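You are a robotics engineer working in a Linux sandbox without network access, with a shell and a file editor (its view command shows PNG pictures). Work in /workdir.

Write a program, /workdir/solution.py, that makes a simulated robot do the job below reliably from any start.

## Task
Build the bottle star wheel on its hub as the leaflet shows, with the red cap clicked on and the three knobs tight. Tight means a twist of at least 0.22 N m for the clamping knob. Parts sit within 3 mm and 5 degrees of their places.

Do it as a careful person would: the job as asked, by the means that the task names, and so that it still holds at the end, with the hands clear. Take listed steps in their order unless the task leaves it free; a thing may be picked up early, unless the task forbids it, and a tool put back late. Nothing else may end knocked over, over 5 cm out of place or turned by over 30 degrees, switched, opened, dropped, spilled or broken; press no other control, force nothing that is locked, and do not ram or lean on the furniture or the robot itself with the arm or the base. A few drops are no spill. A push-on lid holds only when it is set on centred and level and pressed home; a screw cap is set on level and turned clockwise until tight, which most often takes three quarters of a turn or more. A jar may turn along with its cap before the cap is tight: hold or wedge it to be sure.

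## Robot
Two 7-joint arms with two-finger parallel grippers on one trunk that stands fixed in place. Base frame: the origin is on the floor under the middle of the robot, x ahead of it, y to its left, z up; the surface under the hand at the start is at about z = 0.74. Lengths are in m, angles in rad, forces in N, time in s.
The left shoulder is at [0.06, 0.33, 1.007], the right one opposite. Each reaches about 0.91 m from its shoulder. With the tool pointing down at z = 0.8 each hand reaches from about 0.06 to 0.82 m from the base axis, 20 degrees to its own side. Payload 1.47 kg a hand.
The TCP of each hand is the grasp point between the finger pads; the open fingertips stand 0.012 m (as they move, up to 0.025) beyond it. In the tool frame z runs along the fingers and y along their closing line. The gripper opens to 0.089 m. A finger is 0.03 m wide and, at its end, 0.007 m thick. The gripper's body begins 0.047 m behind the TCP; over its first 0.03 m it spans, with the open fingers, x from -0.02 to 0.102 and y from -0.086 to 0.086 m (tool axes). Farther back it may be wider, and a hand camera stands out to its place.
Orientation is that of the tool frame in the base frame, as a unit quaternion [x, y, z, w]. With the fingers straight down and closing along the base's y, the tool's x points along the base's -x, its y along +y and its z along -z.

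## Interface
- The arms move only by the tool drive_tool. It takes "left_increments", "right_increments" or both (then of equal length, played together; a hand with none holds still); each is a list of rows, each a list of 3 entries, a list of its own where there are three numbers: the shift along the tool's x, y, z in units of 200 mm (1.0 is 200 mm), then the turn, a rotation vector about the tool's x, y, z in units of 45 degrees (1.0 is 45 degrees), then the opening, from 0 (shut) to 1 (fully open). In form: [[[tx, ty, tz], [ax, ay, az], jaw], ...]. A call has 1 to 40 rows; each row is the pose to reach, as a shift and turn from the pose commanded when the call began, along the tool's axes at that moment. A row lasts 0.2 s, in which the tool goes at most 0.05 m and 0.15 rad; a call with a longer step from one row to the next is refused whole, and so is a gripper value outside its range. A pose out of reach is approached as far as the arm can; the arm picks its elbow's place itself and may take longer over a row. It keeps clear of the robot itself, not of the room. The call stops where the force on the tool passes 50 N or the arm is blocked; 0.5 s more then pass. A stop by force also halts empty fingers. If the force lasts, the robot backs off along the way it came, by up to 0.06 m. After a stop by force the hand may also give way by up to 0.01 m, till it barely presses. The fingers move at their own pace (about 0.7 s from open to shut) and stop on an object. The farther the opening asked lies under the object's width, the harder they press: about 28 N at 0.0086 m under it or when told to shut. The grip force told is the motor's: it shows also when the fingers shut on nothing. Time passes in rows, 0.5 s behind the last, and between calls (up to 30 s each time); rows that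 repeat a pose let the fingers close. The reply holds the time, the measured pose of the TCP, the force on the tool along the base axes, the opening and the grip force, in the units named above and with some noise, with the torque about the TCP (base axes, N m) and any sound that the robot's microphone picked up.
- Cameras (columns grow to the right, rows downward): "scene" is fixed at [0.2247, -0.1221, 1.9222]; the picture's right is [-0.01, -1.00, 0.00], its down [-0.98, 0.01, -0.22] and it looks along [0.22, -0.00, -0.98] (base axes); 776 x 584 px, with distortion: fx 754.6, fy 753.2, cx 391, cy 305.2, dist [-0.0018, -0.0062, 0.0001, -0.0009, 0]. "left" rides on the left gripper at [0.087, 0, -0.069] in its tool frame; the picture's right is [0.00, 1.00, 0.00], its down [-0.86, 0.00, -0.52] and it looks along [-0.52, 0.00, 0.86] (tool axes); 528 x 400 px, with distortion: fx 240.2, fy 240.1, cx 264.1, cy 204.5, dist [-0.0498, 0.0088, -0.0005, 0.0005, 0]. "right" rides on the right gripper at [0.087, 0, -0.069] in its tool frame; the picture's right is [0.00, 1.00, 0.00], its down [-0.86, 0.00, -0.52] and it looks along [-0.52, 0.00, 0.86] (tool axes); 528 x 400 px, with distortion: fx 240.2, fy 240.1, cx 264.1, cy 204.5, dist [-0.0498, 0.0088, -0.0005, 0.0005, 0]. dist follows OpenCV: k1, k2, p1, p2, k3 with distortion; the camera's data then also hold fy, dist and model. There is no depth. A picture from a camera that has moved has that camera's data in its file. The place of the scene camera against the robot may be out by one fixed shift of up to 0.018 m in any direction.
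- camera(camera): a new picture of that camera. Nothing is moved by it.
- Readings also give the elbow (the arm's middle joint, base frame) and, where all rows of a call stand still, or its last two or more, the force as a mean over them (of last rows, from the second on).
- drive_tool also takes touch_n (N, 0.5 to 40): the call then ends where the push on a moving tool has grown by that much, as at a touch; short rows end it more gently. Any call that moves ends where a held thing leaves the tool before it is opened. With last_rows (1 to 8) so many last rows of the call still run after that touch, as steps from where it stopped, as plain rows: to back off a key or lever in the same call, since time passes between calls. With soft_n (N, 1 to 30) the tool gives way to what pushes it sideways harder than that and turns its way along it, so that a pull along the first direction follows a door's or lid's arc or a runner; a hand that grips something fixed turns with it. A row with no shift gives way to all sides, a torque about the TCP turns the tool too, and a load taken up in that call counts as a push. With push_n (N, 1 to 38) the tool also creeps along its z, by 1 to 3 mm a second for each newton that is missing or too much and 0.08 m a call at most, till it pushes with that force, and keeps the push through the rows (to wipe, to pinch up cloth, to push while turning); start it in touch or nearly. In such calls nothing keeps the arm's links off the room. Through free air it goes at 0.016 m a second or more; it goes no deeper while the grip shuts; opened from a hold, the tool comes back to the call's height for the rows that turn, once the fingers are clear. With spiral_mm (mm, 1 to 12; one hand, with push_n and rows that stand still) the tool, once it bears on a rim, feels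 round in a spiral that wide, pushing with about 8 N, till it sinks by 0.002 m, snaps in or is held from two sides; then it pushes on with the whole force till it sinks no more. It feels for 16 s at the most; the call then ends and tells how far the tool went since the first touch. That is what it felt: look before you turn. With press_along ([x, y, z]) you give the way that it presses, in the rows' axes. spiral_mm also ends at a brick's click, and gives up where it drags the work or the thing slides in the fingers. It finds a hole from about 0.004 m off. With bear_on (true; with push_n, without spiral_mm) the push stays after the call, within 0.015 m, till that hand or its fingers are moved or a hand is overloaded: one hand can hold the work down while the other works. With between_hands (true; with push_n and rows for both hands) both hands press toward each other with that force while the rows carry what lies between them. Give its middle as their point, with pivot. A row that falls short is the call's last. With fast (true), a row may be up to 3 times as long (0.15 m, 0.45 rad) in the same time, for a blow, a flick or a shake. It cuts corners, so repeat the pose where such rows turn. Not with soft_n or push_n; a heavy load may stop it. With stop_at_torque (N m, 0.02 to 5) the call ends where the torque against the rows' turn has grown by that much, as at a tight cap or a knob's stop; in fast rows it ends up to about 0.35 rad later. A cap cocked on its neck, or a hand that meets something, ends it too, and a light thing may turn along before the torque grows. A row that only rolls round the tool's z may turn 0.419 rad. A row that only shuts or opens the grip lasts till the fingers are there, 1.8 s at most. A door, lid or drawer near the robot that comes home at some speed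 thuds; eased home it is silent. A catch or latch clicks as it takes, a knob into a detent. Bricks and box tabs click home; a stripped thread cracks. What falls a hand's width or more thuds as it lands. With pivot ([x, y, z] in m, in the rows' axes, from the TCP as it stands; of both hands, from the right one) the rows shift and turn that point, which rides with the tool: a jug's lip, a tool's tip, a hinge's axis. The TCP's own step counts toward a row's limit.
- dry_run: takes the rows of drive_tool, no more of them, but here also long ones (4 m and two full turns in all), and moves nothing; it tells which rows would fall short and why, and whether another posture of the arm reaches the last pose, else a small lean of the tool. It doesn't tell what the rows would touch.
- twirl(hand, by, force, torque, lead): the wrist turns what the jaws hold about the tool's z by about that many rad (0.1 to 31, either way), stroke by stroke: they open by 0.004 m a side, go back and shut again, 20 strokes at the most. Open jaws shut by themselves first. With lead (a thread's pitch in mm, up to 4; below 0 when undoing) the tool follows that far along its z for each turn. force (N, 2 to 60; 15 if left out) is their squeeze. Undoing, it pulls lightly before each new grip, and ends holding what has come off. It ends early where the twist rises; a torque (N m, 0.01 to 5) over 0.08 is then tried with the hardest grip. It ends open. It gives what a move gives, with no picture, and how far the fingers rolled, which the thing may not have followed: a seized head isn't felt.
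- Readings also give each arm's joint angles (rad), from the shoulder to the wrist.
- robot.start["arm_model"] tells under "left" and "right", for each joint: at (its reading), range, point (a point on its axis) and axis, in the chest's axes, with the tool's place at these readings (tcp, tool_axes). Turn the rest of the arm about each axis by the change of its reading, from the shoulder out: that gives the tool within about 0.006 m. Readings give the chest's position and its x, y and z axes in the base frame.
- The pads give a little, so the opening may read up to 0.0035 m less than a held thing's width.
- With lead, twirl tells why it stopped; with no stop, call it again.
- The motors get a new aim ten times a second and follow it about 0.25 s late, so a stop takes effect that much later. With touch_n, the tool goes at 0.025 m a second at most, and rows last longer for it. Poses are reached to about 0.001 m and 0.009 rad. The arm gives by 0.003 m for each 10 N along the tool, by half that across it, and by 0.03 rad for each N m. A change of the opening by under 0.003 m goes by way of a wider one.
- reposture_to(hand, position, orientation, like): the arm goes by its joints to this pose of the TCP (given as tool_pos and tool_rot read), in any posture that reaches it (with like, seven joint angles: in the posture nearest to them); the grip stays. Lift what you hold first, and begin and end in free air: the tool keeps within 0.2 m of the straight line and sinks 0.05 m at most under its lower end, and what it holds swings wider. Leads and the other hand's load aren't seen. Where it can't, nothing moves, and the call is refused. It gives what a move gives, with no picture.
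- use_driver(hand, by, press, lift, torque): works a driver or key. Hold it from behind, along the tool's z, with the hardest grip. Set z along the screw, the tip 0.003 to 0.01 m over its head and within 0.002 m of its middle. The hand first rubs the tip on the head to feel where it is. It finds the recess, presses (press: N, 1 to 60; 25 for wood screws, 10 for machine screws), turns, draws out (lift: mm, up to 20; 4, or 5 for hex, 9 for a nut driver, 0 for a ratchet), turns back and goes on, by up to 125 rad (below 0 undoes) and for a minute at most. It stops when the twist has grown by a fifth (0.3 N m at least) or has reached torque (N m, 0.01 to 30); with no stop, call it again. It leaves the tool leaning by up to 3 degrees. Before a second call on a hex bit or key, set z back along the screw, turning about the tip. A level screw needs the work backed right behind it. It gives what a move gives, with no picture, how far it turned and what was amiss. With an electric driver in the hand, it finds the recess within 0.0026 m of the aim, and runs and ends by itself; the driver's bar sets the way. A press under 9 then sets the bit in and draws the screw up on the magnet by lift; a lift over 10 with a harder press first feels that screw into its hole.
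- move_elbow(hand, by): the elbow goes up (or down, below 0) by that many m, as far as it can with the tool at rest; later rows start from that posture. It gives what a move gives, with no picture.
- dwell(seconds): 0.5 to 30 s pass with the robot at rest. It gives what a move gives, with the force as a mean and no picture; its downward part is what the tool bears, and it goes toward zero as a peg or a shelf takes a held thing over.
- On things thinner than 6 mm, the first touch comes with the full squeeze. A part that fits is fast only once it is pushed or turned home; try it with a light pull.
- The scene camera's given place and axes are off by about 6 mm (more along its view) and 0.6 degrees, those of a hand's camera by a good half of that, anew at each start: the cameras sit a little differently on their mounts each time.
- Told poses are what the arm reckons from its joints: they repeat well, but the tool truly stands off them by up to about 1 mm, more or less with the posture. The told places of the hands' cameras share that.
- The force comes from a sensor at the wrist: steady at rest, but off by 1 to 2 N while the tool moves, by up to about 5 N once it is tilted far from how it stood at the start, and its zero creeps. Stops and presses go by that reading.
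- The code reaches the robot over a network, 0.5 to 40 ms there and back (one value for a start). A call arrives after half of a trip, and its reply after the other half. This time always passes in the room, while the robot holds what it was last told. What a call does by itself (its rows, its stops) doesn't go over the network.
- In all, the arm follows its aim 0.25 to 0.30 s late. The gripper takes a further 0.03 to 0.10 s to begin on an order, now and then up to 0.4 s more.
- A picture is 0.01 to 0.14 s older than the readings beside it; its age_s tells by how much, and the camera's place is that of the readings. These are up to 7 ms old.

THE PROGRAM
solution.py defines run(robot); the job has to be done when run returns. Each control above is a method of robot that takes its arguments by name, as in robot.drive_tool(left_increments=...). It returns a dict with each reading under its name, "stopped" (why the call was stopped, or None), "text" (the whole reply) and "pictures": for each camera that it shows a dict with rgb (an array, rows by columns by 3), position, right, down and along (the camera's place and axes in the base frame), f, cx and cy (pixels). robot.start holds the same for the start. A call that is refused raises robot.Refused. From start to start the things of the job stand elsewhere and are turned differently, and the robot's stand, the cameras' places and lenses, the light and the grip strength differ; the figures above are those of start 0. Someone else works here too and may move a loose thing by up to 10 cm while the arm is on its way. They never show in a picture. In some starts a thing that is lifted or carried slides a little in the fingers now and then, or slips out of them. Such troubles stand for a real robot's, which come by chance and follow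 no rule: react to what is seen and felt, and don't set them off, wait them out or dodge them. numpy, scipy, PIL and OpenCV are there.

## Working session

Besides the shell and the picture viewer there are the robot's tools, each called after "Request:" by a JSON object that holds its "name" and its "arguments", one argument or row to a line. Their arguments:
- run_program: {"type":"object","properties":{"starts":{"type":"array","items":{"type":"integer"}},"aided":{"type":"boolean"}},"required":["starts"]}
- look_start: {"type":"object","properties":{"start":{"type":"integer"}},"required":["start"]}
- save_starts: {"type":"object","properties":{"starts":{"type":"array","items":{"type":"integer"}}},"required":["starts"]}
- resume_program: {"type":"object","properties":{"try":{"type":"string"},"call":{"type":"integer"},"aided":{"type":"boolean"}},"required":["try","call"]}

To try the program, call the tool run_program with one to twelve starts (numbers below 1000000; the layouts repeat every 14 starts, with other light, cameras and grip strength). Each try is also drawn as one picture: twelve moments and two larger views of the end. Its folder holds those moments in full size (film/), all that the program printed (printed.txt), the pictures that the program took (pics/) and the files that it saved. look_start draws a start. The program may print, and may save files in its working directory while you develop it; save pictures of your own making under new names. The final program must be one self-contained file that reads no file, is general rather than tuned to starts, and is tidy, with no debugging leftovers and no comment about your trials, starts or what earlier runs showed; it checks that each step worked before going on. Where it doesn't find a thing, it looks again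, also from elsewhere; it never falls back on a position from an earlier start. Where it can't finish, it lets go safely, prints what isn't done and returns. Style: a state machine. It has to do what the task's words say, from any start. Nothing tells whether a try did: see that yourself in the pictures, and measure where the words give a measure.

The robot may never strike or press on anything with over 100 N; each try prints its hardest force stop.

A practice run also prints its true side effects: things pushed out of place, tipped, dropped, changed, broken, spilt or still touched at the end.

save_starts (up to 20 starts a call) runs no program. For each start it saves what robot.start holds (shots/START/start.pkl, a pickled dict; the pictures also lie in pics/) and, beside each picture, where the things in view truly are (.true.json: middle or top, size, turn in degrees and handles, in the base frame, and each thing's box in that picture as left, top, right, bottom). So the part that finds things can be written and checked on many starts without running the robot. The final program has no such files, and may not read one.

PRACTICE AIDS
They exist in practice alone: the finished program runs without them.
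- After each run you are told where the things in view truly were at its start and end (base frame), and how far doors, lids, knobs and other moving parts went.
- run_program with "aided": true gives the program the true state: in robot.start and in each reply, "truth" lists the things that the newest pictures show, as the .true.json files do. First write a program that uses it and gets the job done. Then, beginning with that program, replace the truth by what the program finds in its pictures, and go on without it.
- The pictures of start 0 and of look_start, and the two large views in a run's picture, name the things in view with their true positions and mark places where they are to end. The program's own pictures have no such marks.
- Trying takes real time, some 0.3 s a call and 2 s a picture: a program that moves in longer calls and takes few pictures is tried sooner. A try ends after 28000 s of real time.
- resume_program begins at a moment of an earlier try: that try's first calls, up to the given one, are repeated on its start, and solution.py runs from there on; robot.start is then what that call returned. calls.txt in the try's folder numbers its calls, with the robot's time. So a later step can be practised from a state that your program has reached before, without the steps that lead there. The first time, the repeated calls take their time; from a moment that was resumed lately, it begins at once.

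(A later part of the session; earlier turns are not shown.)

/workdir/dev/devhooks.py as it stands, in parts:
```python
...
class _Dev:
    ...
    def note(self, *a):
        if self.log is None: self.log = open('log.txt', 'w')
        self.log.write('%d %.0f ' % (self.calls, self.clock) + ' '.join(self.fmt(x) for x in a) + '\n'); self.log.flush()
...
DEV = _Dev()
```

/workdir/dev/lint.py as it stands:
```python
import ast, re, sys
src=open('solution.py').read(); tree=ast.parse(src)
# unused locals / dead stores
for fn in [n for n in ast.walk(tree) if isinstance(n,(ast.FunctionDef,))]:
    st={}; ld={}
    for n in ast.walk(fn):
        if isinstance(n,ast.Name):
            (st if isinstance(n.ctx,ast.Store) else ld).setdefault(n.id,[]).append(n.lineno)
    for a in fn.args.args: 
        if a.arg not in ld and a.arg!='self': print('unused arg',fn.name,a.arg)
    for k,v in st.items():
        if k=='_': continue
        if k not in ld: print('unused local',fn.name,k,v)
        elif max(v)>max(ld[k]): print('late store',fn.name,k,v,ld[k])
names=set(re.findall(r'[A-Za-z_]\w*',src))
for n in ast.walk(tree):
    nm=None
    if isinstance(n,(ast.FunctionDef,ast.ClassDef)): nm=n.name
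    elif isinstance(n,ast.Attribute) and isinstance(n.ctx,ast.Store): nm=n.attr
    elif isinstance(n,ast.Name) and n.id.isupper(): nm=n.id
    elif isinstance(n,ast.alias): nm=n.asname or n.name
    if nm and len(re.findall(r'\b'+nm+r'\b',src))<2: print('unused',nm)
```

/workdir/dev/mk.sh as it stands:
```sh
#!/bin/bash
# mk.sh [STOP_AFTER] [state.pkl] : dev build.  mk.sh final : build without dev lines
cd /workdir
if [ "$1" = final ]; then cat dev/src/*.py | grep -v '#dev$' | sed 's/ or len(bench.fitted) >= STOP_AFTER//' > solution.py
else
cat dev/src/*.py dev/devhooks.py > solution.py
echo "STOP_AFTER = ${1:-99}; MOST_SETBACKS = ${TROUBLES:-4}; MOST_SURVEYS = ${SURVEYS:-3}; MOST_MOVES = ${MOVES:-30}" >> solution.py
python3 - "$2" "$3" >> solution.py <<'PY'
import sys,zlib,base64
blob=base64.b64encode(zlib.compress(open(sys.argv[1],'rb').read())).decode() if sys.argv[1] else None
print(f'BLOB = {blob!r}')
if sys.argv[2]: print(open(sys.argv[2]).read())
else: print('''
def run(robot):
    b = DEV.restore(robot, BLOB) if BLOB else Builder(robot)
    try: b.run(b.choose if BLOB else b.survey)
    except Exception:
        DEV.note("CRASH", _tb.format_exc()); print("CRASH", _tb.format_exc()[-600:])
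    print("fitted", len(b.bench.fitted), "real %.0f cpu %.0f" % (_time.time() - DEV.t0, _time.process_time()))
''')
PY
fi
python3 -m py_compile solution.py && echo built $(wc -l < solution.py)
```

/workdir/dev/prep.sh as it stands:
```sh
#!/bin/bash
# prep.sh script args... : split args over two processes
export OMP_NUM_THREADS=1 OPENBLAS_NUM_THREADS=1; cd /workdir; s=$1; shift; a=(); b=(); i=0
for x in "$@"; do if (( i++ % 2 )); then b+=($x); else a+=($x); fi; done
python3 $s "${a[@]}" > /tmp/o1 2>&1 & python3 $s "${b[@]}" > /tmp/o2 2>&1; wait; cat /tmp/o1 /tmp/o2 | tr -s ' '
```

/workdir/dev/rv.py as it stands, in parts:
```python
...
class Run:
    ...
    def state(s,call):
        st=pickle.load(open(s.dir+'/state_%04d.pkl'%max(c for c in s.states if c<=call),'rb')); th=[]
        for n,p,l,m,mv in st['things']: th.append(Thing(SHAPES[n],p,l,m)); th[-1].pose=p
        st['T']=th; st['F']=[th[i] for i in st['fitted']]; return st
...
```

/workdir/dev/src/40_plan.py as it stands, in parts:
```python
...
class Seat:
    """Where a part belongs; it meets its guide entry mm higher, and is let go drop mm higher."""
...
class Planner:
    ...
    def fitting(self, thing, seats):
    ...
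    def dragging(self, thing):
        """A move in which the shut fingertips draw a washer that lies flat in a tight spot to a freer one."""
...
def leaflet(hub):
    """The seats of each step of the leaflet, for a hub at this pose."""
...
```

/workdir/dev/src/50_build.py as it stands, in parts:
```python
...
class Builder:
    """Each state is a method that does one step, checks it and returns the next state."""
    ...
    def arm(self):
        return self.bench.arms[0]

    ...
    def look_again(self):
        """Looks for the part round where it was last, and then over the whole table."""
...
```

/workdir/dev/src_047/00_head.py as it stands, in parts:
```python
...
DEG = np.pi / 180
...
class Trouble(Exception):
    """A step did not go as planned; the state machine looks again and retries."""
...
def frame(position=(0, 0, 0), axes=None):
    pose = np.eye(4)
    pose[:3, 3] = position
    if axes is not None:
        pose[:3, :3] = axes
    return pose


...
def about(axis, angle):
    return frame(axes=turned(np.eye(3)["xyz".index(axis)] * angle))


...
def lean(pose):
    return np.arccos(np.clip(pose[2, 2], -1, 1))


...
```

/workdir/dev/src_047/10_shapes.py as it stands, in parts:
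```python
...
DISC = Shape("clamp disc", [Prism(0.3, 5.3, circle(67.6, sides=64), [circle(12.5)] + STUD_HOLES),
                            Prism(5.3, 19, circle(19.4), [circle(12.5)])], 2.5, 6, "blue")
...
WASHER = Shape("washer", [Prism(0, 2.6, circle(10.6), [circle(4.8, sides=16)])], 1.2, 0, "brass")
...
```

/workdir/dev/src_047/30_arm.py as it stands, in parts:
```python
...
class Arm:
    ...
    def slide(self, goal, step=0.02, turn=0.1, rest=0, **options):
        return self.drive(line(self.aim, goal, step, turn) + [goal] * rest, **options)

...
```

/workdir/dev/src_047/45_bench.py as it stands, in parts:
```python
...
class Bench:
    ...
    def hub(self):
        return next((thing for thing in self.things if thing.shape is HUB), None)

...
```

Request:
{"name": "resume_program", "arguments": {
  "try": "047_start14",
  "call": 781
}}

```text
start 14: the program ran to its end; ended at 1678 s after 223 calls; force stops 1, the hardest at 50 N; side effects: none; picture: runs/048_start14/film.png
truly, at the start (base frame, m): star plate middle [0.575, 0.12, 0.764], turned -82.0 degrees; star plate middle [0.563, -0.515, 0.759], turned 3.0 degrees; pocket pad middle [0.294, 0.261, 0.775], turned 25.0 degrees; pocket pad middle [0.412, 0.122, 0.775], turned 61.0 degrees; pocket pad middle [0.662, -0.117, 0.775], turned -179.0 degrees; pocket pad middle [0.379, 0.335, 0.775], turned -129.0 degrees; pocket pad middle [0.534, 0.349, 0.775], turned 40.0 degrees; pocket pad middle [0.338, 0.136, 0.764], turned -10.0 degrees; spacer middle [0.412, -0.121, 0.755], turned 177.0 degrees; brass washer middle [0.33, -0.067, 0.759], turned -90.0 degrees; spacer middle [0.433, -0.279, 0.755], turned 146.0 degrees; brass washer middle [0.33, -0.12, 0.759], turned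 -90.0 degrees; spacer middle [0.42, -0.042, 0.755], turned -51.0 degrees; brass washer middle [0.33, -0.173, 0.759], turned -90.0 degrees; clamp disc middle [0.408, -0.548, 0.75], turned -76.0 degrees; clamping knob middle [0.638, -0.048, 0.76], turned -178.0 degrees
truly, at the end (base frame, m): star plate middle [0.53, -0.15, 0.787], turned -90.0 degrees; star plate middle [0.53, -0.577, 0.746], turned 15.0 degrees; pocket pad middle [0.53, -0.08, 0.81], turned 90.0 degrees; pocket pad middle [0.591, -0.115, 0.81], turned 30.0 degrees; pocket pad middle [0.646, -0.185, 0.751], turned 113.0 degrees; pocket pad middle [0.379, 0.335, 0.775], turned -129.0 degrees; pocket pad middle [0.534, 0.349, 0.775], turned 40.0 degrees; pocket pad middle [0.534, -0.239, 0.75], turned -119.0 degrees; spacer middle [0.45, 0.002, 0.755], turned -169.0 degrees; brass washer middle [0.509, -0.186, 0.791], turned -91.0 degrees; brass washer middle [0.477, -0.138, 0.795], turned -19.0 degrees; spacer middle [0.567, -0.111, 0.806], turned -33.0 degrees; brass washer middle [0.572, -0.15, 0.795], turned -85.0 degrees; clamp disc middle [0.376, -0.614, 0.75], turned -69.0 degrees; clamping knob middle [0.638, -0.048, 0.76], turned -178.0 degrees; clamping knob middle [0.486, -0.311, 0.756], turned -28.0 degrees
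Setback: the left arm did not arrive: it fell short.
Setback: the washer does not sit on its seat.
Not fitted: 1 x washer, 3 x knob
fitted 15 real 1637 cpu 92
```

```bash
cd /workdir && cat > dev/x_drag.py <<'EOF'
# a washer is laid flat beside the boss of the disc or beside the hub's foot, then drawn away and picked up
def run(robot):
    b = Builder(robot); bench = b.bench
    def until(state, *ends):
        while state.__name__ not in ends:
            if _time.time() - DEV.t0 > 540: raise Trouble("time")
            DEV.note("==", state.__name__); state = state()
        return state
    try:
        until(b.survey, "choose")
        disc = next(t for t in bench.things if t.shape is DISC)
        washers = [t for t in bench.things if t.shape is WASHER]
        spots = [disc.pose @ about("z", a * DEG) @ frame((0.0325, 0, 0.0053)) for a in range(30, 360, 60) if lean(disc.pose) < 0.1]
        spots += [bench.hub.pose @ about("z", a * DEG) @ frame((0.087, 0, 0)) for a in range(0, 360, 90)]
        planner = bench.planner(0)
        b.plan = next(filter(None, (planner.fitting(w, [Seat(WASHER, s, 12, 5)]) for s in spots for w in washers[:1])))
        until(b.approach, "insert", "choose")
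        b.arm.slide(b.plan.goal @ b.plan.hold, 0.004, rest=1, touch_n=4)
        b.plan.thing.pose = b.plan.seat.pose; at = b.plan.thing.middle
        b.look_again()
        for k in range(3):
            w = min((t for t in bench.things if t.shape is WASHER), key=lambda t: np.linalg.norm(t.middle - at))
            print("washer at", (w.middle * 1e3).round(1), "lean %.0f" % (lean(w.pose) / DEG))
            b.plan = bench.planner(0).dragging(w)
            if b.plan is None: break
            at = b.plan.goal[:3, 3]; print(" drag to", (at * 1e3).round(1), "aside", (b.plan.hold[:2, 3] * 1e3).round())
            until(b.approach, "choose")
        b.plan = bench.planner(0).fitting(w, leaflet(bench.hub.pose)[6])
        print("then", until(b.approach, "align", "choose").__name__, "opening %.1f" % (b.arm.opening * 1e3))
    except Exception:
        print("END", _tb.format_exc()[-300:])
    print("real %.0f" % (_time.time() - DEV.t0))
EOF
dev/mk.sh 99 "" dev/x_drag.py
```

```text
built 2471
```

Request:
{"name": "run_program", "arguments": {
  "starts": [14,15,22],
  "aided": true
}}

```text
start 14: the program ran to its end; ended at 394 s after 205 calls; force stops 0; side effects: star washer is still touched; picture: runs/049_start14/film.png
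truly, at the start (base frame, m): star plate middle [0.575, 0.12, 0.764], turned -82.0 degrees; star plate middle [0.563, -0.515, 0.759], turned 3.0 degrees; pocket pad middle [0.294, 0.261, 0.775], turned 25.0 degrees; pocket pad middle [0.412, 0.122, 0.775], turned 61.0 degrees; pocket pad middle [0.662, -0.117, 0.775], turned -179.0 degrees; pocket pad middle [0.379, 0.335, 0.775], turned -129.0 degrees; pocket pad middle [0.534, 0.349, 0.775], turned 40.0 degrees; pocket pad middle [0.338, 0.136, 0.764], turned -10.0 degrees; spacer middle [0.412, -0.121, 0.755], turned 177.0 degrees; brass washer middle [0.33, -0.067, 0.759], turned -90.0 degrees; spacer middle [0.433, -0.279, 0.755], turned 146.0 degrees; brass washer middle [0.33, -0.12, 0.759], turned -90.0 degrees; spacer middle [0.42, -0.042, 0.755], turned -51.0 degrees; brass washer middle [0.33, -0.173, 0.759], turned -90.0 degrees; clamp disc middle [0.408, -0.548, 0.75], turned -76.0 degrees; clamping knob middle [0.638, -0.048, 0.76], turned -178.0 degrees
truly, at the end (base frame, m): star plate middle [0.575, 0.12, 0.764], turned -82.0 degrees; star plate middle [0.563, -0.515, 0.759], turned 3.0 degrees; pocket pad middle [0.294, 0.261, 0.775], turned 25.0 degrees; pocket pad middle [0.412, 0.122, 0.775], turned 61.0 degrees; pocket pad middle [0.662, -0.117, 0.775], turned -179.0 degrees; pocket pad middle [0.379, 0.335, 0.775], turned -129.0 degrees; pocket pad middle [0.534, 0.349, 0.775], turned 40.0 degrees; pocket pad middle [0.338, 0.136, 0.764], turned -10.0 degrees; spacer middle [0.412, -0.121, 0.755], turned 177.0 degrees; brass washer middle [0.42, -0.51, 0.777], turned -85.0 degrees; brass washer middle [0.33, -0.12, 0.759], turned -90.0 degrees; spacer middle [0.42, -0.042, 0.755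], turned -51.0 degrees; clamp disc middle [0.408, -0.549, 0.75], turned -76.0 degrees; clamping knob middle [0.638, -0.048, 0.76], turned -178.0 degrees; clamping knob middle [0.505, -0.316, 0.753], turned -86.0 degrees; clamping knob middle [0.527, -0.364, 0.766], turned -156.0 degrees
washer at [ 412.1 -515.7  747.6] lean 0
 drag to [ 419.7 -509.3  746.3] aside [ 8. -3.]
washer at [ 418.6 -511.6  748. ] lean 0
 drag to [ 420.6 -508.2  746.7] aside [-0.  0.]
washer at [ 420.4 -510.4  748. ] lean 0
then align opening 20.3
real 450

start 15: the program ran to its end; ended at 316 s after 166 calls; force stops 0; side effects: star washer is still touched; picture: runs/049_start15/film.png
truly, at the start (base frame, m): star plate middle [0.575, 0.02, 0.764], turned -82.0 degrees; star plate middle [0.542, -0.529, 0.764], turned -46.0 degrees; pocket pad middle [0.498, 0.167, 0.775], turned -73.0 degrees; pocket pad middle [0.289, 0.141, 0.775], turned -51.0 degrees; pocket pad middle [0.506, 0.237, 0.775], turned 55.0 degrees; pocket pad middle [0.427, 0.241, 0.775], turned 1.0 degrees; pocket pad middle [0.382, 0.011, 0.75], turned 3.0 degrees; pocket pad middle [0.372, 0.329, 0.775], turned -5.0 degrees; spacer middle [0.419, -0.097, 0.755], turned 15.0 degrees; brass washer middle [0.33, -0.167, 0.759], turned -90.0 degrees; spacer middle [0.383, 0.091, 0.759], turned -2.0 degrees; brass washer middle [0.33, -0.22, 0.759], turned -90.0 degrees; spacer middle [0.544, -0.141, 0.755], turned 161.0 degrees; brass washer middle [0.33, -0.273, 0.759], turned -90.0 degrees; clamp disc middle [0.474, -0.637, 0.75], turned -120.0 degrees; clamping knob middle [0.408, -0.182, 0.76], turned -34.0 degrees
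truly, at the end (base frame, m): star plate middle [0.575, 0.02, 0.764], turned -82.0 degrees; star plate middle [0.542, -0.529, 0.764], turned -46.0 degrees; pocket pad middle [0.498, 0.167, 0.775], turned -73.0 degrees; pocket pad middle [0.289, 0.141, 0.775], turned -51.0 degrees; pocket pad middle [0.506, 0.237, 0.775], turned 55.0 degrees; pocket pad middle [0.427, 0.241, 0.775], turned 1.0 degrees; pocket pad middle [0.382, 0.011, 0.75], turned 3.0 degrees; pocket pad middle [0.372, 0.329, 0.775], turned -5.0 degrees; spacer middle [0.419, -0.097, 0.755], turned 15.0 degrees; brass washer middle [0.33, -0.167, 0.759], turned -90.0 degrees; spacer middle [0.383, 0.091, 0.759], turned -2.0 degrees; brass washer middle [0.33, -0.22, 0.759], turned -90.0 degrees; spacer middle [0.544, -0.141, 0.755], turned 161.0 degrees; brass washer middle [0.433, -0.635, 0.777], turned -22.0 degrees; clamp disc middle [0.474, -0.637, 0.75], turned -119.0 degrees; clamping knob middle [0.408, -0.182, 0.76], turned -34.0 degrees
washer at [ 439.5 -636.2  748. ] lean 0
 drag to [ 433.  -633.8  746.7] aside [-0.  0.]
washer at [ 433.1 -634.4  747.7] lean 0
then align opening 20.3
real 386

start 22: the program ran to its end; ended at 241 s after 137 calls; force stops 0; side effects: none; picture: runs/049_start22/film.png
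truly, at the start (base frame, m): star plate middle [0.625, 0.22, 0.764], turned -82.0 degrees; star plate middle [0.518, -0.33, 0.759], turned 3.0 degrees; pocket pad middle [0.454, 0.038, 0.775], turned 32.0 degrees; pocket pad middle [0.456, 0.482, 0.775], turned -112.0 degrees; pocket pad middle [0.512, 0.466, 0.775], turned -147.0 degrees; pocket pad middle [0.673, 0.42, 0.775], turned 118.0 degrees; pocket pad middle [0.344, 0.231, 0.775], turned -113.0 degrees; pocket pad middle [0.355, 0.497, 0.775], turned -173.0 degrees; spacer middle [0.444, -0.029, 0.755], turned 88.0 degrees; brass washer middle [0.38, 0.033, 0.759], turned -90.0 degrees; spacer middle [0.33, 0.311, 0.755], turned 9.0 degrees; brass washer middle [0.38, -0.02, 0.759], turned -90.0 degrees; spacer middle [0.558, 0.062, 0.755], turned 154.0 degrees; brass washer middle [0.38, -0.073, 0.759], turned -90.0 degrees; clamp disc middle [0.535, -0.451, 0.75], turned -73.0 degrees; clamping knob middle [0.619, 0.04, 0.76], turned -140.0 degrees
truly, at the end (base frame, m): star plate middle [0.625, 0.22, 0.764], turned -82.0 degrees; star plate middle [0.518, -0.33, 0.759], turned 3.0 degrees; pocket pad middle [0.454, 0.038, 0.775], turned 32.0 degrees; pocket pad middle [0.456, 0.482, 0.775], turned -112.0 degrees; pocket pad middle [0.512, 0.466, 0.775], turned -147.0 degrees; pocket pad middle [0.673, 0.42, 0.775], turned 118.0 degrees; pocket pad middle [0.344, 0.231, 0.775], turned -113.0 degrees; pocket pad middle [0.355, 0.497, 0.775], turned -173.0 degrees; spacer middle [0.444, -0.029, 0.755], turned 88.0 degrees; brass washer middle [0.38, 0.033, 0.759], turned -90.0 degrees; spacer middle [0.33, 0.311, 0.755], turned 9.0 degrees; brass washer middle [0.503, -0.441, 0.755], turned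 -63.0 degrees; spacer middle [0.558, 0.062, 0.755], turned 154.0 degrees; brass washer middle [0.38, -0.073, 0.759], turned -90.0 degrees; clamp disc middle [0.535, -0.451, 0.75], turned -73.0 degrees; clamping knob middle [0.619, 0.04, 0.76], turned -140.0 degrees
washer at [ 504.4 -440.8  755. ] lean 49
END tion.py", line 2445, in until
    DEV.note("==", state.__name__); state = state()
                                            ~~~~~^^
  File "solution.py", line 2027, in approach
    arm, thing = plan.arm, plan.thing
                 ^^^^^^^^
AttributeError: 'NoneType' object has no attribute 'arm'

real 292
```

```bash
cd /workdir && grep -hE "on washer|dragged|gripped" runs/049_start1[45]/log.txt | cut -c1-170; dev/mk.sh final; python3 dev/lint.py | grep unused; grep -nE "DEV|_pickle|STOP_AFTER|_tb|truth|open\(" solution.py; awk 'length>140{print FILENAME": "FNR": "length}' solution.py; python3 -m pyflakes solution.py 2>&1 | head -5; diff dev/final_043.py solution.py
```

```text
144 270   gripped [334.44 -58.04 778.65] F [-0.3 -0.1 0.8] Tq [ 0.03 -0.05 0. ] op 20.3 20.7 None
165 317   on washer 0.5 [ 416.24 -507.54 773.45] F [-0.1 -0.3 1.1] Tq [ 0.05 -0.06 -0.01] op 0.0 15.0 stopped in row 6 (right hand): the force on the tool changed by as m
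166 319   dragged [ 424.34 -501.14 773.45] F [-2.1 -0.3 6. ] Tq [ 0.04 -0.01 -0.01] op 0.0 14.6 None
185 357   on washer 0.8 [ 419.14 -512.34 773.95] F [-0.1 0. 0.8] Tq [ 0.01 -0.03 0. ] op 0.0 15.9 stopped in row 6 (right hand): the force on the tool changed by as much 
186 358   dragged [ 421.04 -507.74 773.45] F [-1.1 -0.5 3.6] Tq [ 0. -0.01 -0.01] op 0.0 15.0 None
203 392   gripped [ 420.44 -510.44 771.85] F [-0.1 -0.7 1.5] Tq [ 0.1 -0.08 0. ] op 20.3 20.4 None
124 233   gripped [ 324.22 -264.77 781.12] F [ 0.3 -0.3 0.2] Tq [ 0.05 0.05 -0.01] op 21.2 28.3 None
146 278   on washer 1.9 [ 440.02 -635.57 773.32] F [-0.1 0. 0.6] Tq [0.01 0.01 0.01] op 0.0 21.9 stopped in row 4 (right hand): the force on the tool changed by as much a
147 279   dragged [ 434.32 -634.17 773.22] F [1.2 0.5 4.7] Tq [-0.02 0.02 0.01] op 0.0 22.1 None
164 314   gripped [ 434.02 -633.57 771.42] F [0.1 0.9 1.2] Tq [ 0.01 -0.02 0.01] op 20.3 27.9 None
built 2346
unused local explain covered [803, 811]
unused local explain plain [803, 812]
unused local explain taken [803, 805]
python3.13: No module named pyflakes
1181a1182
> LEEWAYS = [(JAW_GAP, 2), (0.0025, 1)]     # that gap and the least margin: as a rule, and in a tight spot
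1299,1300c1300,1301
<     def __init__(self, arm, thing, hold, width, goal, seat=None, droop=0.0, way=()):
<         self.arm, self.thing, self.hold, self.width = arm, thing, hold, width
---
>     def __init__(self, arm, thing, hold, width, gap, goal, seat=None, droop=0.0, way=()):
>         self.arm, self.thing, self.hold, self.width, self.opening = arm, thing, hold, width, width + 2 * gap
1304,1307d1304
<     @property
<     def opening(self):
<         return self.width + 2 * JAW_GAP
< 
1318c1315
< def slides_off(shape, pose, hold, width):
---
> def slides_off(shape, pose, hold, width, gap=JAW_GAP):
1320c1317
<     shut, parted = (apply(hold, hand_points(opening)[::2]) for opening in (width + 2 * MM, width + 2 * JAW_GAP))
---
>     shut, parted = (apply(hold, hand_points(opening)[::2]) for opening in (width + 2 * MM, width + 2 * gap))
1335c1332
< def turning_grips(thing, room, leans):
---
> def turning_grips(thing, room, leans, gap=JAW_GAP, margin=2):
1339c1336
<         gaps = pinch.width / 2 + np.array([MM, JAW_GAP + MM, JAW_GAP + 0.007])
---
>         gaps = pinch.width / 2 + np.array([MM, gap + MM, gap + 0.007])
1340a1338,1339
>         knuckles = hand_points(pinch.width + 2 * gap)[::3] - UP * fingertip(pinch.width)
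>         knuckles = knuckles[np.abs(knuckles[:, 2] + 0.06) < 0.02]
1358c1357
<                 free = (room.lack(apply(source, fingers), 3) < -1.5 * MM) & (drops <= 8 * MM * bool(rest))
---
>                 free = (room.lack(apply(source, fingers), margin + 1) < -1.5 * MM) & (drops <= 8 * MM * bool(rest))
1359a1359
>                 free[free] = room.lack(apply(source, knuckles + places[free, None]), margin + 1) <= 0
1432a1433
>         self.gap, self.margin = LEEWAYS[0]
1449c1450,1456
<         """The fitting of a part if one can be fitted, else a move that makes way for that."""
---
>         for self.gap, self.margin in LEEWAYS:
>             for plan in filter(None, self.moves(seats)):
>                 return plan
>         raise Trouble(f"there is no way to fit a {seats[0].shape.name}")
> 
>     def moves(self, seats):
>         """The fitting of a part if one can be fitted, else the moves that make way for that."""
1463,1470c1470,1474
<             plans = chain(map(self.setting_down, chain(under, crowding(under))),
<                           (self.laying(thing, seats[0]) for thing in parts), map(self.setting_down, crowding(parts)))
<         else:
<             parts.sort(key=lambda thing: arm.posture(tool_down(thing.middle, np.pi / 2 * arm.side)) is None)
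<             plans = chain((self.fitting(thing, seats) for thing in parts), map(self.setting_down, chain(parts, crowding(parts))))
<         for plan in filter(None, plans):
<             return plan
<         raise Trouble(f"there is no way to fit a {shape.name}")
---
>             return chain(map(self.setting_down, chain(under, crowding(under))),
>                          (self.laying(thing, seats[0]) for thing in parts), map(self.setting_down, crowding(parts)))
>         parts.sort(key=lambda thing: arm.posture(tool_down(thing.middle, np.pi / 2 * arm.side)) is None)
>         return chain(map(self.dragging, parts), (self.fitting(thing, seats) for thing in parts),
>                      map(self.setting_down, chain(parts, crowding(parts))))
1500c1504
<             points = hand_points(width, width + 2 * JAW_GAP)
---
>             points = hand_points(width, width + 2 * self.gap)
1502c1506
<             if source < 2 or not slides_off(thing.shape, thing.pose, hold, width):
---
>             if source < self.margin or not slides_off(thing.shape, thing.pose, hold, width, self.gap):
1510c1514,1515
<                     score -= 2 * min(rank, 1 + rank / 4) + 0.5 * number + 4 * abs((thing.pose @ hold)[2, 1]) + self.chance()
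---
>                     score -= 2 * min(rank, 1 + rank / 4) + 0.5 * number + self.chance()
>                     score -= 4 * abs((thing.pose @ hold)[2, 1]) + 30 * abs(hold[2, 0])
1517c1522
<                 plan = Plan(arm, thing, hold, width, goal, seat)
---
>                 plan = Plan(arm, thing, hold, width, self.gap, goal, seat)
1521a1527,1556
>     def dragging(self, thing):
>         """A move in which the shut fingertips draw a washer that lies flat in a tight spot to a freer one."""
>         if thing.shape is not WASHER or lean(thing.pose) > 12 * DEG or thing.moves > 2 or self.covered(thing):
>             return None
>         room, base, width = self.room(thing), thing.pose[:3, 3], PINCHES[WASHER][0].width
>         face, shut, parted = np.c_[circle(8 * MM, sides=16), np.zeros(16)], hand_points(0), hand_points(width, width + 2 * JAW_GAP)
>         grips = np.array([apply(tool_down(UP * (3 * MM + fingertip(width)), yaw * DEG), parted[::2]) for yaw in range(0, 360, 15)])
>         presses = [tool_down(base + UP * (WASHER.height + fingertip(0)), yaw * DEG) @ frame((x * MM, y * MM, 0))
>                    for x, y in ((0, 0), (9, 0), (-9, 0), (0, 6), (0, -6), (16, 0), (-16, 0)) for yaw in range(0, 360, 30)]
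> 
>         def steps(shift):
>             return np.linspace(0, 1, 12)[:, None, None] * shift
> 
>         def glides(shift):
>             bumps = room.lack((base + face + steps(shift))[:, :, None], 0)
>             return bumps.max() < 2.8 * MM and (bumps > -2.8 * MM).mean(1).min() > 0.6
> 
>         if not glides(0 * UP) or room.lack(base + grips, 5).min() <= 0:
>             return None
>         shifts = [about("z", turn * DEG)[:3, 0] * length * MM for length in range(4, 70, 3) for turn in range(0, 360, 10)]
>         shifts = list(filter(glides, shifts))
>         roomy = (shift for margin in (8, 5) for shift in shifts if room.lack(base + shift + grips, margin).min() <= 0)
>         for shift in islice(roomy, 30):
>             clear = [press for press in presses if room.lack(apply(press, shut) + steps(shift), self.margin).max() <= 0]
>             for arm, press in product(self.arms, clear):
>                 plan = Plan(arm, thing, inverse(thing.pose) @ press, 0, 0, shifted(thing.pose, shift))
>                 if arm.posture(press) is not None and self.workable(plan):
>                     return plan
>         return None
> 
1562c1597
<             grips = sorted(turning_grips(thing, room, leans), key=lambda grip: 3 * self.chance() - grip[0])
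---
>             grips = sorted(turning_grips(thing, room, leans, self.gap, self.margin), key=lambda grip: 3 * self.chance() - grip[0])
1564c1599
<             usable = ((arm, *grip[1:]) for least in (3, 2) for k, grip in enumerate(grips)
---
>             usable = ((arm, *grip[1:]) for least in (self.margin + 1, self.margin) for k, grip in enumerate(grips)
1567c1602
<                 plan = Plan(arm, thing, hold, width, thing.pose)
---
>                 plan = Plan(arm, thing, hold, width, self.gap, thing.pose)
1577c1612
<         points = apply(grip, hand_points(width, width + 2 * JAW_GAP))
---
>         points = apply(grip, hand_points(width, width + 2 * self.gap))
1579c1614
<                 and slides_off(thing.shape, thing.pose, hold, width) and slides_off(thing.shape, frame(axes=axes), hold, width))
---
>                 and all(slides_off(thing.shape, pose, hold, width, self.gap) for pose in (thing.pose, frame(axes=axes))))
1599c1634
<                     thing.pose, plan = source, Plan(arm, thing, hold, PLATE_WIDTH, goal, seat, droop, way)
---
>                     thing.pose, plan = source, Plan(arm, thing, hold, PLATE_WIDTH, JAW_GAP, goal, seat, droop, way)
1992c2027,2040
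<         return self.grip if as_planned else self.choose
---
>         return self.choose if not as_planned else self.grip if plan.width else self.drag
> 
>     def drag(self):
>         """Presses the shut fingertips lightly on a washer, and draws it along."""
>         plan, arm, thing = self.plan, self.arm, self.plan.thing
>         press = thing.pose @ plan.hold
>         arm.slide(shifted(press, UP * (arm.aim[2, 3] - press[2, 3])), 0.01, rest=1)
>         arm.set_jaws(0)
>         if not arm.slide(shifted(press, UP * 0.004), 0.005, rest=1, touch_n=6):
>             arm.slide(shifted(press, -UP * 0.004), 0.001, touch_n=3)
>             arm.slide(shifted(arm.aim, (plan.goal - thing.pose)[:3, 3] * (1, 1, 0)), 0.002, rest=2, push_n=4)
>             thing.pose = plan.goal
>         thing.moves += 1
>         return self.look_again
```

```bash
cd /workdir && cp solution.py /tmp/final_cand.py && dev/mk.sh >/dev/null && time dev/prep.sh dev/dragfuzz.py 3:10 5:10; cp /tmp/final_cand.py solution.py
```

```text
3:10 r56 a-144 D22 F0 1s | r34 a-141 D22 F0 4s | r48 a46 F0 0s | r59 a-61 F0 0s | r39 a-68 D7 F0 1s | r58 a56 F0 0s | r64 a-111 D40 F0 1s | r30 a-38 D16 F0 1s | r36 a-154 D16 F0 1s | r50 a-175 F0 0s
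5:10 r36 a42 D10 F0 1s | r42 a72 D4 F0 1s | r58 a-148 D19 F0 1s | r33 a-159 D15 F0 1s | r63 a124 D51 F0 1s | r62 a79 D13 F0 1s | r41 a-48 D3 F0 1s | r52 a64 F0 0s | r49 a-154 D10 F0 1s | r36 a-152 D15 F0 1s
real	0m20.502s
user	0m27.684s
sys	0m0.831s
```

```bash
cd /workdir && dev/mk.sh final && cmp solution.py /tmp/final_cand.py && cp solution.py dev/final_050.py && rm -rf dev/src_050 && cp -r dev/src dev/src_050
```

```text
built 2346
```

Request:
{"name": "run_program", "arguments": {
  "starts": [173,174,175,176,177,178,179]
}}

```text
start 173: the program ran to its end; ended at 1531 s after 667 calls; force stops 0; side effects: none; picture: runs/050_start173/film.png
truly, at the start (base frame, m): star plate middle [0.625, 0.27, 0.764], turned -82.0 degrees; star plate middle [0.659, -0.353, 0.759], turned -92.0 degrees; pocket pad middle [0.438, 0.549, 0.775], turned -11.0 degrees; pocket pad middle [0.43, 0.245, 0.775], turned 135.0 degrees; pocket pad middle [0.447, -0.016, 0.775], turned -165.0 degrees; pocket pad middle [0.435, 0.192, 0.775], turned 8.0 degrees; pocket pad middle [0.576, 0.47, 0.775], turned -144.0 degrees; pocket pad middle [0.579, 0.417, 0.775], turned 58.0 degrees; spacer middle [0.437, 0.095, 0.755], turned -74.0 degrees; brass washer middle [0.38, 0.083, 0.759], turned -90.0 degrees; spacer middle [0.501, 0.431, 0.755], turned 166.0 degrees; brass washer middle [0.38, 0.03, 0.759], turned -90.0 degrees; spacer middle [0.483, 0.098, 0.755], turned 118.0 degrees; brass washer middle [0.38, -0.023, 0.759], turned -90.0 degrees; clamp disc middle [0.417, -0.393, 0.75], turned -18.0 degrees; clamping knob middle [0.335, -0.061, 0.76], turned -13.0 degrees
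truly, at the end (base frame, m): star plate middle [0.58, 0.0, 0.781], turned -90.0 degrees; star plate middle [0.58, 0.0, 0.823], turned -30.0 degrees; pocket pad middle [0.641, -0.035, 0.81], turned -28.0 degrees; pocket pad middle [0.581, 0.07, 0.81], turned 91.0 degrees; pocket pad middle [0.52, 0.035, 0.81], turned 149.0 degrees; pocket pad middle [0.641, 0.035, 0.81], turned 30.0 degrees; spacer middle [0.559, 0.037, 0.802], turned -93.0 degrees; brass washer middle [0.559, -0.036, 0.836], turned -96.0 degrees; brass washer middle [0.559, 0.036, 0.836], turned -94.0 degrees; clamp disc middle [0.58, 0.0, 0.839], turned -30.0 degrees; screw cap box middle [0.405, -0.995, 0.758], turned -3.0 degrees
The star wheel is built.

start 174: the program ran to its end; ended at 1643 s after 735 calls; force stops 0; side effects: none; picture: runs/050_start174/film.png
truly, at the start (base frame, m): star plate middle [0.582, -0.01, 0.759], turned 163.0 degrees; star plate middle [0.556, -0.514, 0.761], turned -38.0 degrees; pocket pad middle [0.496, 0.156, 0.775], turned -7.0 degrees; pocket pad middle [0.587, 0.227, 0.775], turned -35.0 degrees; pocket pad middle [0.331, 0.186, 0.775], turned 143.0 degrees; pocket pad middle [0.584, 0.285, 0.775], turned -102.0 degrees; pocket pad middle [0.582, 0.163, 0.775], turned 169.0 degrees; pocket pad middle [0.471, 0.301, 0.775], turned -178.0 degrees; spacer middle [0.412, 0.201, 0.759], turned -116.0 degrees; brass washer middle [0.38, -0.117, 0.759], turned -90.0 degrees; spacer middle [0.434, -0.297, 0.749], turned 90.0 degrees; brass washer middle [0.38, -0.17, 0.759], turned -90.0 degrees; spacer middle [0.461, -0.288, 0.755], turned 18.0 degrees; brass washer middle [0.38, -0.223, 0.759], turned -90.0 degrees; clamp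 disc middle [0.435, -0.61, 0.75], turned -85.0 degrees; clamping knob middle [0.336, -0.345, 0.76], turned -102.0 degrees
truly, at the end (base frame, m): star plate middle [0.58, -0.2, 0.781], turned 150.0 degrees; star plate middle [0.58, -0.2, 0.823], turned -30.0 degrees; pocket pad middle [0.52, -0.165, 0.81], turned 150.0 degrees; pocket pad middle [0.52, -0.235, 0.81], turned -150.0 degrees; pocket pad middle [0.581, -0.27, 0.81], turned -90.0 degrees; pocket pad middle [0.581, -0.13, 0.81], turned 90.0 degrees; pocket pad middle [0.641, -0.235, 0.81], turned -30.0 degrees; brass washer middle [0.559, -0.236, 0.836], turned -83.0 degrees; brass washer middle [0.559, -0.163, 0.836], turned -86.0 degrees; brass washer middle [0.622, -0.2, 0.836], turned -34.0 degrees; clamp disc middle [0.58, -0.2, 0.839], turned -90.0 degrees; clamping knob middle [0.559, -0.236, 0.858], turned -159.0 degrees; clamping knob middle [0.559, -0.163, 0.858], turned -98.0 degrees; clamping knob middle [0.622, -0.2, 0.858], turned -28.0 degrees
Setback: the left arm did not arrive: stopped in row 10 (left hand): the held thing left the tool; the commanded pose is now the measured one.
The star wheel is built.

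start 175: the program ran to its end; ended at 1572 s after 696 calls; force stops 0; side effects: none; picture: runs/050_start175/film.png
truly, at the start (base frame, m): star plate middle [0.575, 0.22, 0.764], turned -82.0 degrees; star plate middle [0.565, -0.415, 0.759], turned 67.0 degrees; pocket pad middle [0.537, 0.389, 0.775], turned -28.0 degrees; pocket pad middle [0.392, 0.13, 0.775], turned 118.0 degrees; pocket pad middle [0.285, 0.016, 0.775], turned 42.0 degrees; pocket pad middle [0.394, 0.187, 0.775], turned 146.0 degrees; pocket pad middle [0.375, 0.201, 0.755], turned -180.0 degrees; pocket pad middle [0.366, 0.456, 0.775], turned 115.0 degrees; spacer middle [0.287, 0.246, 0.755], turned -170.0 degrees; brass washer middle [0.33, 0.033, 0.759], turned -90.0 degrees; spacer middle [0.437, -0.029, 0.755], turned -56.0 degrees; brass washer middle [0.33, -0.02, 0.759], turned -90.0 degrees; spacer middle [0.471, 0.072, 0.755], turned 128.0 degrees; brass washer middle [0.33, -0.073, 0.759], turned -90.0 degrees; clamp disc middle [0.453, -0.407, 0.75], turned -68.0 degrees; clamping knob middle [0.667, -0.092, 0.756], turned -107.0 degrees
truly, at the end (base frame, m): star plate middle [0.53, -0.049, 0.781], turned -90.0 degrees; star plate middle [0.53, -0.05, 0.823], turned 90.0 degrees; pocket pad middle [0.469, -0.084, 0.81], turned -150.0 degrees; pocket pad middle [0.591, -0.015, 0.81], turned 30.0 degrees; pocket pad middle [0.53, 0.02, 0.81], turned 90.0 degrees; pocket pad middle [0.47, -0.015, 0.81], turned 150.0 degrees; pocket pad middle [0.591, -0.085, 0.81], turned -30.0 degrees; pocket pad middle [0.53, -0.119, 0.81], turned -90.0 degrees; brass washer middle [0.509, -0.086, 0.836], turned -90.0 degrees; brass washer middle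 [0.509, -0.013, 0.836], turned -60.0 degrees; brass washer middle [0.572, -0.05, 0.836], turned -64.0 degrees; clamp disc middle [0.53, -0.049, 0.839], turned -90.0 degrees; clamping knob middle [0.509, -0.086, 0.858], turned 26.0 degrees; clamping knob middle [0.572, -0.05, 0.858], turned -87.0 degrees; clamping knob middle [0.509, -0.013, 0.858], turned -93.0 degrees; shaft cap middle [0.53, -0.05, 0.858], turned -66.0 degrees
The star wheel is built.

start 176: the program ran to its end; ended at 1541 s after 680 calls; force stops 0; side effects: none; picture: runs/050_start176/film.png
truly, at the start (base frame, m): star plate middle [0.625, 0.22, 0.764], turned -82.0 degrees; star plate middle [0.518, -0.33, 0.759], turned 3.0 degrees; pocket pad middle [0.454, 0.038, 0.775], turned 32.0 degrees; pocket pad middle [0.456, 0.482, 0.775], turned -112.0 degrees; pocket pad middle [0.512, 0.466, 0.775], turned -147.0 degrees; pocket pad middle [0.673, 0.42, 0.775], turned 118.0 degrees; pocket pad middle [0.344, 0.231, 0.775], turned -113.0 degrees; pocket pad middle [0.355, 0.497, 0.775], turned -173.0 degrees; spacer middle [0.444, -0.029, 0.755], turned 88.0 degrees; brass washer middle [0.38, 0.033, 0.759], turned -90.0 degrees; spacer middle [0.33, 0.311, 0.755], turned 9.0 degrees; brass washer middle [0.38, -0.02, 0.759], turned -90.0 degrees; spacer middle [0.558, 0.062, 0.755], turned 154.0 degrees; brass washer middle [0.38, -0.073, 0.759], turned -90.0 degrees; clamp disc middle [0.535, -0.451, 0.75], turned -73.0 degrees; clamping knob middle [0.619, 0.04, 0.76], turned -140.0 degrees
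truly, at the end (base frame, m): star plate middle [0.58, -0.05, 0.781], turned -90.0 degrees; star plate middle [0.58, -0.05, 0.823], turned -30.0 degrees; pocket pad middle [0.641, -0.014, 0.81], turned 30.0 degrees; pocket pad middle [0.581, -0.12, 0.81], turned -90.0 degrees; pocket pad middle [0.52, -0.085, 0.81], turned -150.0 degrees; pocket pad middle [0.52, -0.015, 0.81], turned 150.0 degrees; pocket pad middle [0.579, 0.02, 0.81], turned 90.0 degrees; pocket pad middle [0.641, -0.084, 0.81], turned -30.0 degrees; brass washer middle [0.559, -0.086, 0.836], turned -95.0 degrees; brass washer middle [0.559, -0.013, 0.836], turned -91.0 degrees; brass washer middle [0.622, -0.05, 0.836], turned -100.0 degrees; clamp disc middle [0.58, -0.05, 0.839], turned -90.0 degrees; clamping knob middle [0.559, -0.013, 0.858], turned -153.0 degrees; clamping knob middle [0.559, -0.086, 0.858], turned -94.0 degrees; clamping knob middle [0.622, -0.05, 0.858], turned -150.0 degrees; shaft cap middle [0.58, -0.05, 0.858], turned 167.0 degrees
Setback: the spacer is not where it was.
The star wheel is built.

start 177: the program ran to its end; ended at 1436 s after 633 calls; force stops 0; side effects: none; picture: runs/050_start177/film.png
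truly, at the start (base frame, m): star plate middle [0.552, 0.386, 0.757], turned -178.0 degrees; star plate middle [0.531, -0.268, 0.764], turned -176.0 degrees; pocket pad middle [0.396, 0.558, 0.775], turned -145.0 degrees; pocket pad middle [0.417, 0.049, 0.775], turned 45.0 degrees; pocket pad middle [0.293, 0.296, 0.775], turned -46.0 degrees; pocket pad middle [0.408, 0.172, 0.775], turned 42.0 degrees; pocket pad middle [0.492, 0.207, 0.775], turned -120.0 degrees; spacer middle [0.574, 0.152, 0.755], turned 147.0 degrees; brass washer middle [0.33, 0.083, 0.759], turned -90.0 degrees; spacer middle [0.341, 0.478, 0.755], turned 139.0 degrees; brass washer middle [0.33, 0.03, 0.759], turned -90.0 degrees; spacer middle [0.281, 0.175, 0.755], turned 135.0 degrees; brass washer middle [0.33, -0.023, 0.759], turned -90.0 degrees; clamp disc middle [0.334, -0.397, 0.75], turned -177.0 degrees; clamping knob middle [0.424, -0.058, 0.76], turned 115.0 degrees; clamping knob middle [0.354, -0.124, 0.768], turned -73.0 degrees
truly, at the end (base frame, m): star plate middle [0.53, -0.001, 0.823], turned 90.0 degrees; star plate middle [0.53, 0.0, 0.781], turned -150.0 degrees; pocket pad middle [0.53, -0.07, 0.81], turned -90.0 degrees; pocket pad middle [0.47, 0.035, 0.81], turned 149.0 degrees; pocket pad middle [0.47, -0.036, 0.81], turned -150.0 degrees; pocket pad middle [0.531, 0.069, 0.81], turned 90.0 degrees; pocket pad middle [0.591, -0.035, 0.81], turned -29.0 degrees; pocket pad middle [0.591, 0.035, 0.81], turned 30.0 degrees; brass washer middle [0.509, -0.036, 0.836], turned -91.0 degrees; brass washer middle [0.509, 0.037, 0.836], turned -61.0 degrees; brass washer middle [0.572, 0.0, 0.836], turned -73.0 degrees; clamp disc middle [0.53, -0.001,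 0.839], turned -150.0 degrees; clamping knob middle [0.572, 0.0, 0.858], turned 91.0 degrees; clamping knob middle [0.509, -0.036, 0.858], turned -94.0 degrees; clamping knob middle [0.509, 0.036, 0.858], turned 27.0 degrees; shaft cap middle [0.53, 0.0, 0.858], turned 37.0 degrees
The star wheel is built.

start 178: the program ran to its end; ended at 1918 s after 891 calls; force stops 0; side effects: none; picture: runs/050_start178/film.png
truly, at the start (base frame, m): star plate middle [0.581, 0.308, 0.76], turned 107.0 degrees; star plate middle [0.565, -0.403, 0.76], turned -16.0 degrees; pocket pad middle [0.396, 0.32, 0.779], turned -91.0 degrees; pocket pad middle [0.46, 0.484, 0.775], turned -134.0 degrees; pocket pad middle [0.54, 0.135, 0.775], turned 79.0 degrees; pocket pad middle [0.358, 0.487, 0.775], turned 178.0 degrees; pocket pad middle [0.406, 0.135, 0.775], turned 167.0 degrees; pocket pad middle [0.284, 0.488, 0.775], turned 3.0 degrees; spacer middle [0.48, 0.127, 0.755], turned 87.0 degrees; brass washer middle [0.33, 0.033, 0.759], turned -90.0 degrees; spacer middle [0.541, 0.06, 0.755], turned -4.0 degrees; brass washer middle [0.33, -0.02, 0.759], turned -90.0 degrees; spacer middle [0.523, -0.182, 0.755], turned 108.0 degrees; brass washer middle [0.33, -0.073, 0.759], turned -90.0 degrees; clamp disc middle [0.44, -0.387, 0.75], turned -97.0 degrees; clamping knob middle [0.43, 0.129, 0.756], turned -168.0 degrees
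truly, at the end (base frame, m): star plate middle [0.53, -0.05, 0.823], turned 30.0 degrees; star plate middle [0.53, -0.05, 0.781], turned 30.0 degrees; pocket pad middle [0.469, -0.015, 0.81], turned 150.0 degrees; pocket pad middle [0.469, -0.085, 0.81], turned -150.0 degrees; pocket pad middle [0.591, -0.016, 0.81], turned 30.0 degrees; pocket pad middle [0.529, -0.12, 0.81], turned -90.0 degrees; pocket pad middle [0.53, 0.02, 0.81], turned 90.0 degrees; pocket pad middle [0.59, -0.085, 0.81], turned -29.0 degrees; brass washer middle [0.509, -0.086, 0.836], turned -91.0 degrees; brass washer middle [0.509, -0.013, 0.836], turned -97.0 degrees; brass washer middle [0.573, -0.05, 0.836], turned -56.0 degrees; clamp disc middle [0.53, -0.05, 0.839], turned -90.0 degrees; clamping knob middle [0.509, -0.086, 0.858], turned 84.0 degrees; clamping knob middle [0.509, -0.014, 0.858], turned -153.0 degrees; clamping knob middle [0.572, -0.05, 0.858], turned -150.0 degrees; shaft cap middle [0.53, -0.05, 0.858], turned -112.0 degrees
Setback: the spacer is not where it was.
Setback: the right arm did not arrive: stopped in row 10 (right hand): the held thing left the tool; the commanded pose is now the measured one.
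Setback: there is no way to fit a knob.
The star wheel is built.

start 179: the program ran to its end; ended at 1494 s after 671 calls; force stops 0; side effects: none; picture: runs/050_start179/film.png
truly, at the start (base frame, m): star plate middle [0.483, 0.165, 0.764], turned -4.0 degrees; star plate middle [0.503, -0.281, 0.762], turned 102.0 degrees; pocket pad middle [0.338, 0.392, 0.775], turned 97.0 degrees; pocket pad middle [0.223, 0.206, 0.775], turned -175.0 degrees; pocket pad middle [0.432, 0.017, 0.775], turned -27.0 degrees; pocket pad middle [0.34, 0.169, 0.775], turned -50.0 degrees; pocket pad middle [0.466, 0.375, 0.775], turned -10.0 degrees; spacer middle [0.26, 0.05, 0.763], turned 9.0 degrees; brass washer middle [0.28, -0.017, 0.759], turned -90.0 degrees; spacer middle [0.229, 0.28, 0.755], turned 133.0 degrees; brass washer middle [0.28, -0.07, 0.759], turned -90.0 degrees; spacer middle [0.239, -0.181, 0.755], turned -120.0 degrees; brass washer middle [0.28, -0.123, 0.759], turned -90.0 degrees; clamp disc middle [0.406, -0.559, 0.75], turned -98.0 degrees; clamping knob middle [0.336, 0.116, 0.76], turned 171.0 degrees; clamping knob middle [0.368, -0.095, 0.76], turned -104.0 degrees
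truly, at the end (base frame, m): star plate middle [0.48, -0.1, 0.823], turned -30.0 degrees; star plate middle [0.48, -0.1, 0.781], turned 90.0 degrees; pocket pad middle [0.48, -0.17, 0.81], turned -90.0 degrees; pocket pad middle [0.42, -0.136, 0.81], turned -149.0 degrees; pocket pad middle [0.541, -0.065, 0.81], turned 30.0 degrees; pocket pad middle [0.541, -0.135, 0.81], turned -30.0 degrees; pocket pad middle [0.48, -0.03, 0.81], turned 91.0 degrees; pocket pad middle [0.419, -0.065, 0.81], turned 150.0 degrees; brass washer middle [0.459, -0.137, 0.836], turned -87.0 degrees; brass washer middle [0.459, -0.063, 0.836], turned -96.0 degrees; brass washer middle [0.522, -0.1, 0.836], turned -111.0 degrees; clamp disc middle [0.48, -0.1, 0.839], turned -90.0 degrees; clamping knob middle [0.459, -0.064, 0.858], turned 148.0 degrees; clamping knob middle [0.522, -0.1, 0.858], turned -150.0 degrees; clamping knob middle [0.459, -0.136, 0.858], turned -155.0 degrees; shaft cap middle [0.48, -0.1, 0.858], turned -20.0 degrees
The star wheel is built.
```

```bash
cd /workdir && cat dev/ends.py; python3 dev/ends.py 'runs/050_start*'; ls runs/050_start173 runs/050_start173/film; for s in 173 174 178; do grep -ciE "rose to the torque" runs/050_start$s/calls.txt; done; head -3 runs/050_start173/calls.txt | cut -c1-200
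```

```text
import sys,glob,cv2,numpy as np
tiles=[]
for run in sorted(glob.glob(sys.argv[1]), key=lambda p:int(p.split('start')[-1])):
    f=sorted(glob.glob(run+'/film/*.png'))[-1]; im=cv2.imread(f)
    hsv=cv2.cvtColor(im,cv2.COLOR_BGR2HSV); m=((hsv[...,0]>6)&(hsv[...,0]<14)&(hsv[...,1]>170)&(hsv[...,2]>120)).astype(np.float32)
    b=cv2.GaussianBlur(m,(0,0),im.shape[1]/30); y,x=np.unravel_index(b.argmax(),b.shape); r=im.shape[1]//8
    c=cv2.resize(im[max(0,y-r-r//5):y+r-r//5,max(0,x-r):x+r],(260,260),interpolation=cv2.INTER_CUBIC)
    p=sorted(glob.glob(run+'/pics/*.png'), key=lambda p:int(p.split('/')[-1].split('_')[0]))[-1]
    d=cv2.resize(cv2.imread(p),(343,260),interpolation=cv2.INTER_AREA)
    t=np.hstack([c,d]); cv2.putText(t,run.split('start')[-1],(4,20),0,0.7,(0,255,255),2); tiles.append(t)
if len(tiles)%2: tiles.append(0*tiles[0])
cv2.imwrite('view/ends.png',np.vstack([np.hstack(tiles[i:i+2]) for i in range(0,len(tiles),2)]))
runs/050_start173:
calls.txt
film
film.png
pics
printed.txt
solution.py

runs/050_start173/film:
00_0s.png
01_38s.png
02_77s.png
03_126s.png
04_211s.png
05_304s.png
06_485s.png
07_672s.png
08_875s.png
09_1076s.png
10_1296s.png
11_1531s.png
0
0
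0
1 2.2 s drive_tool
2 5.7 s reposture_to
3 7.5 s drive_tool
```

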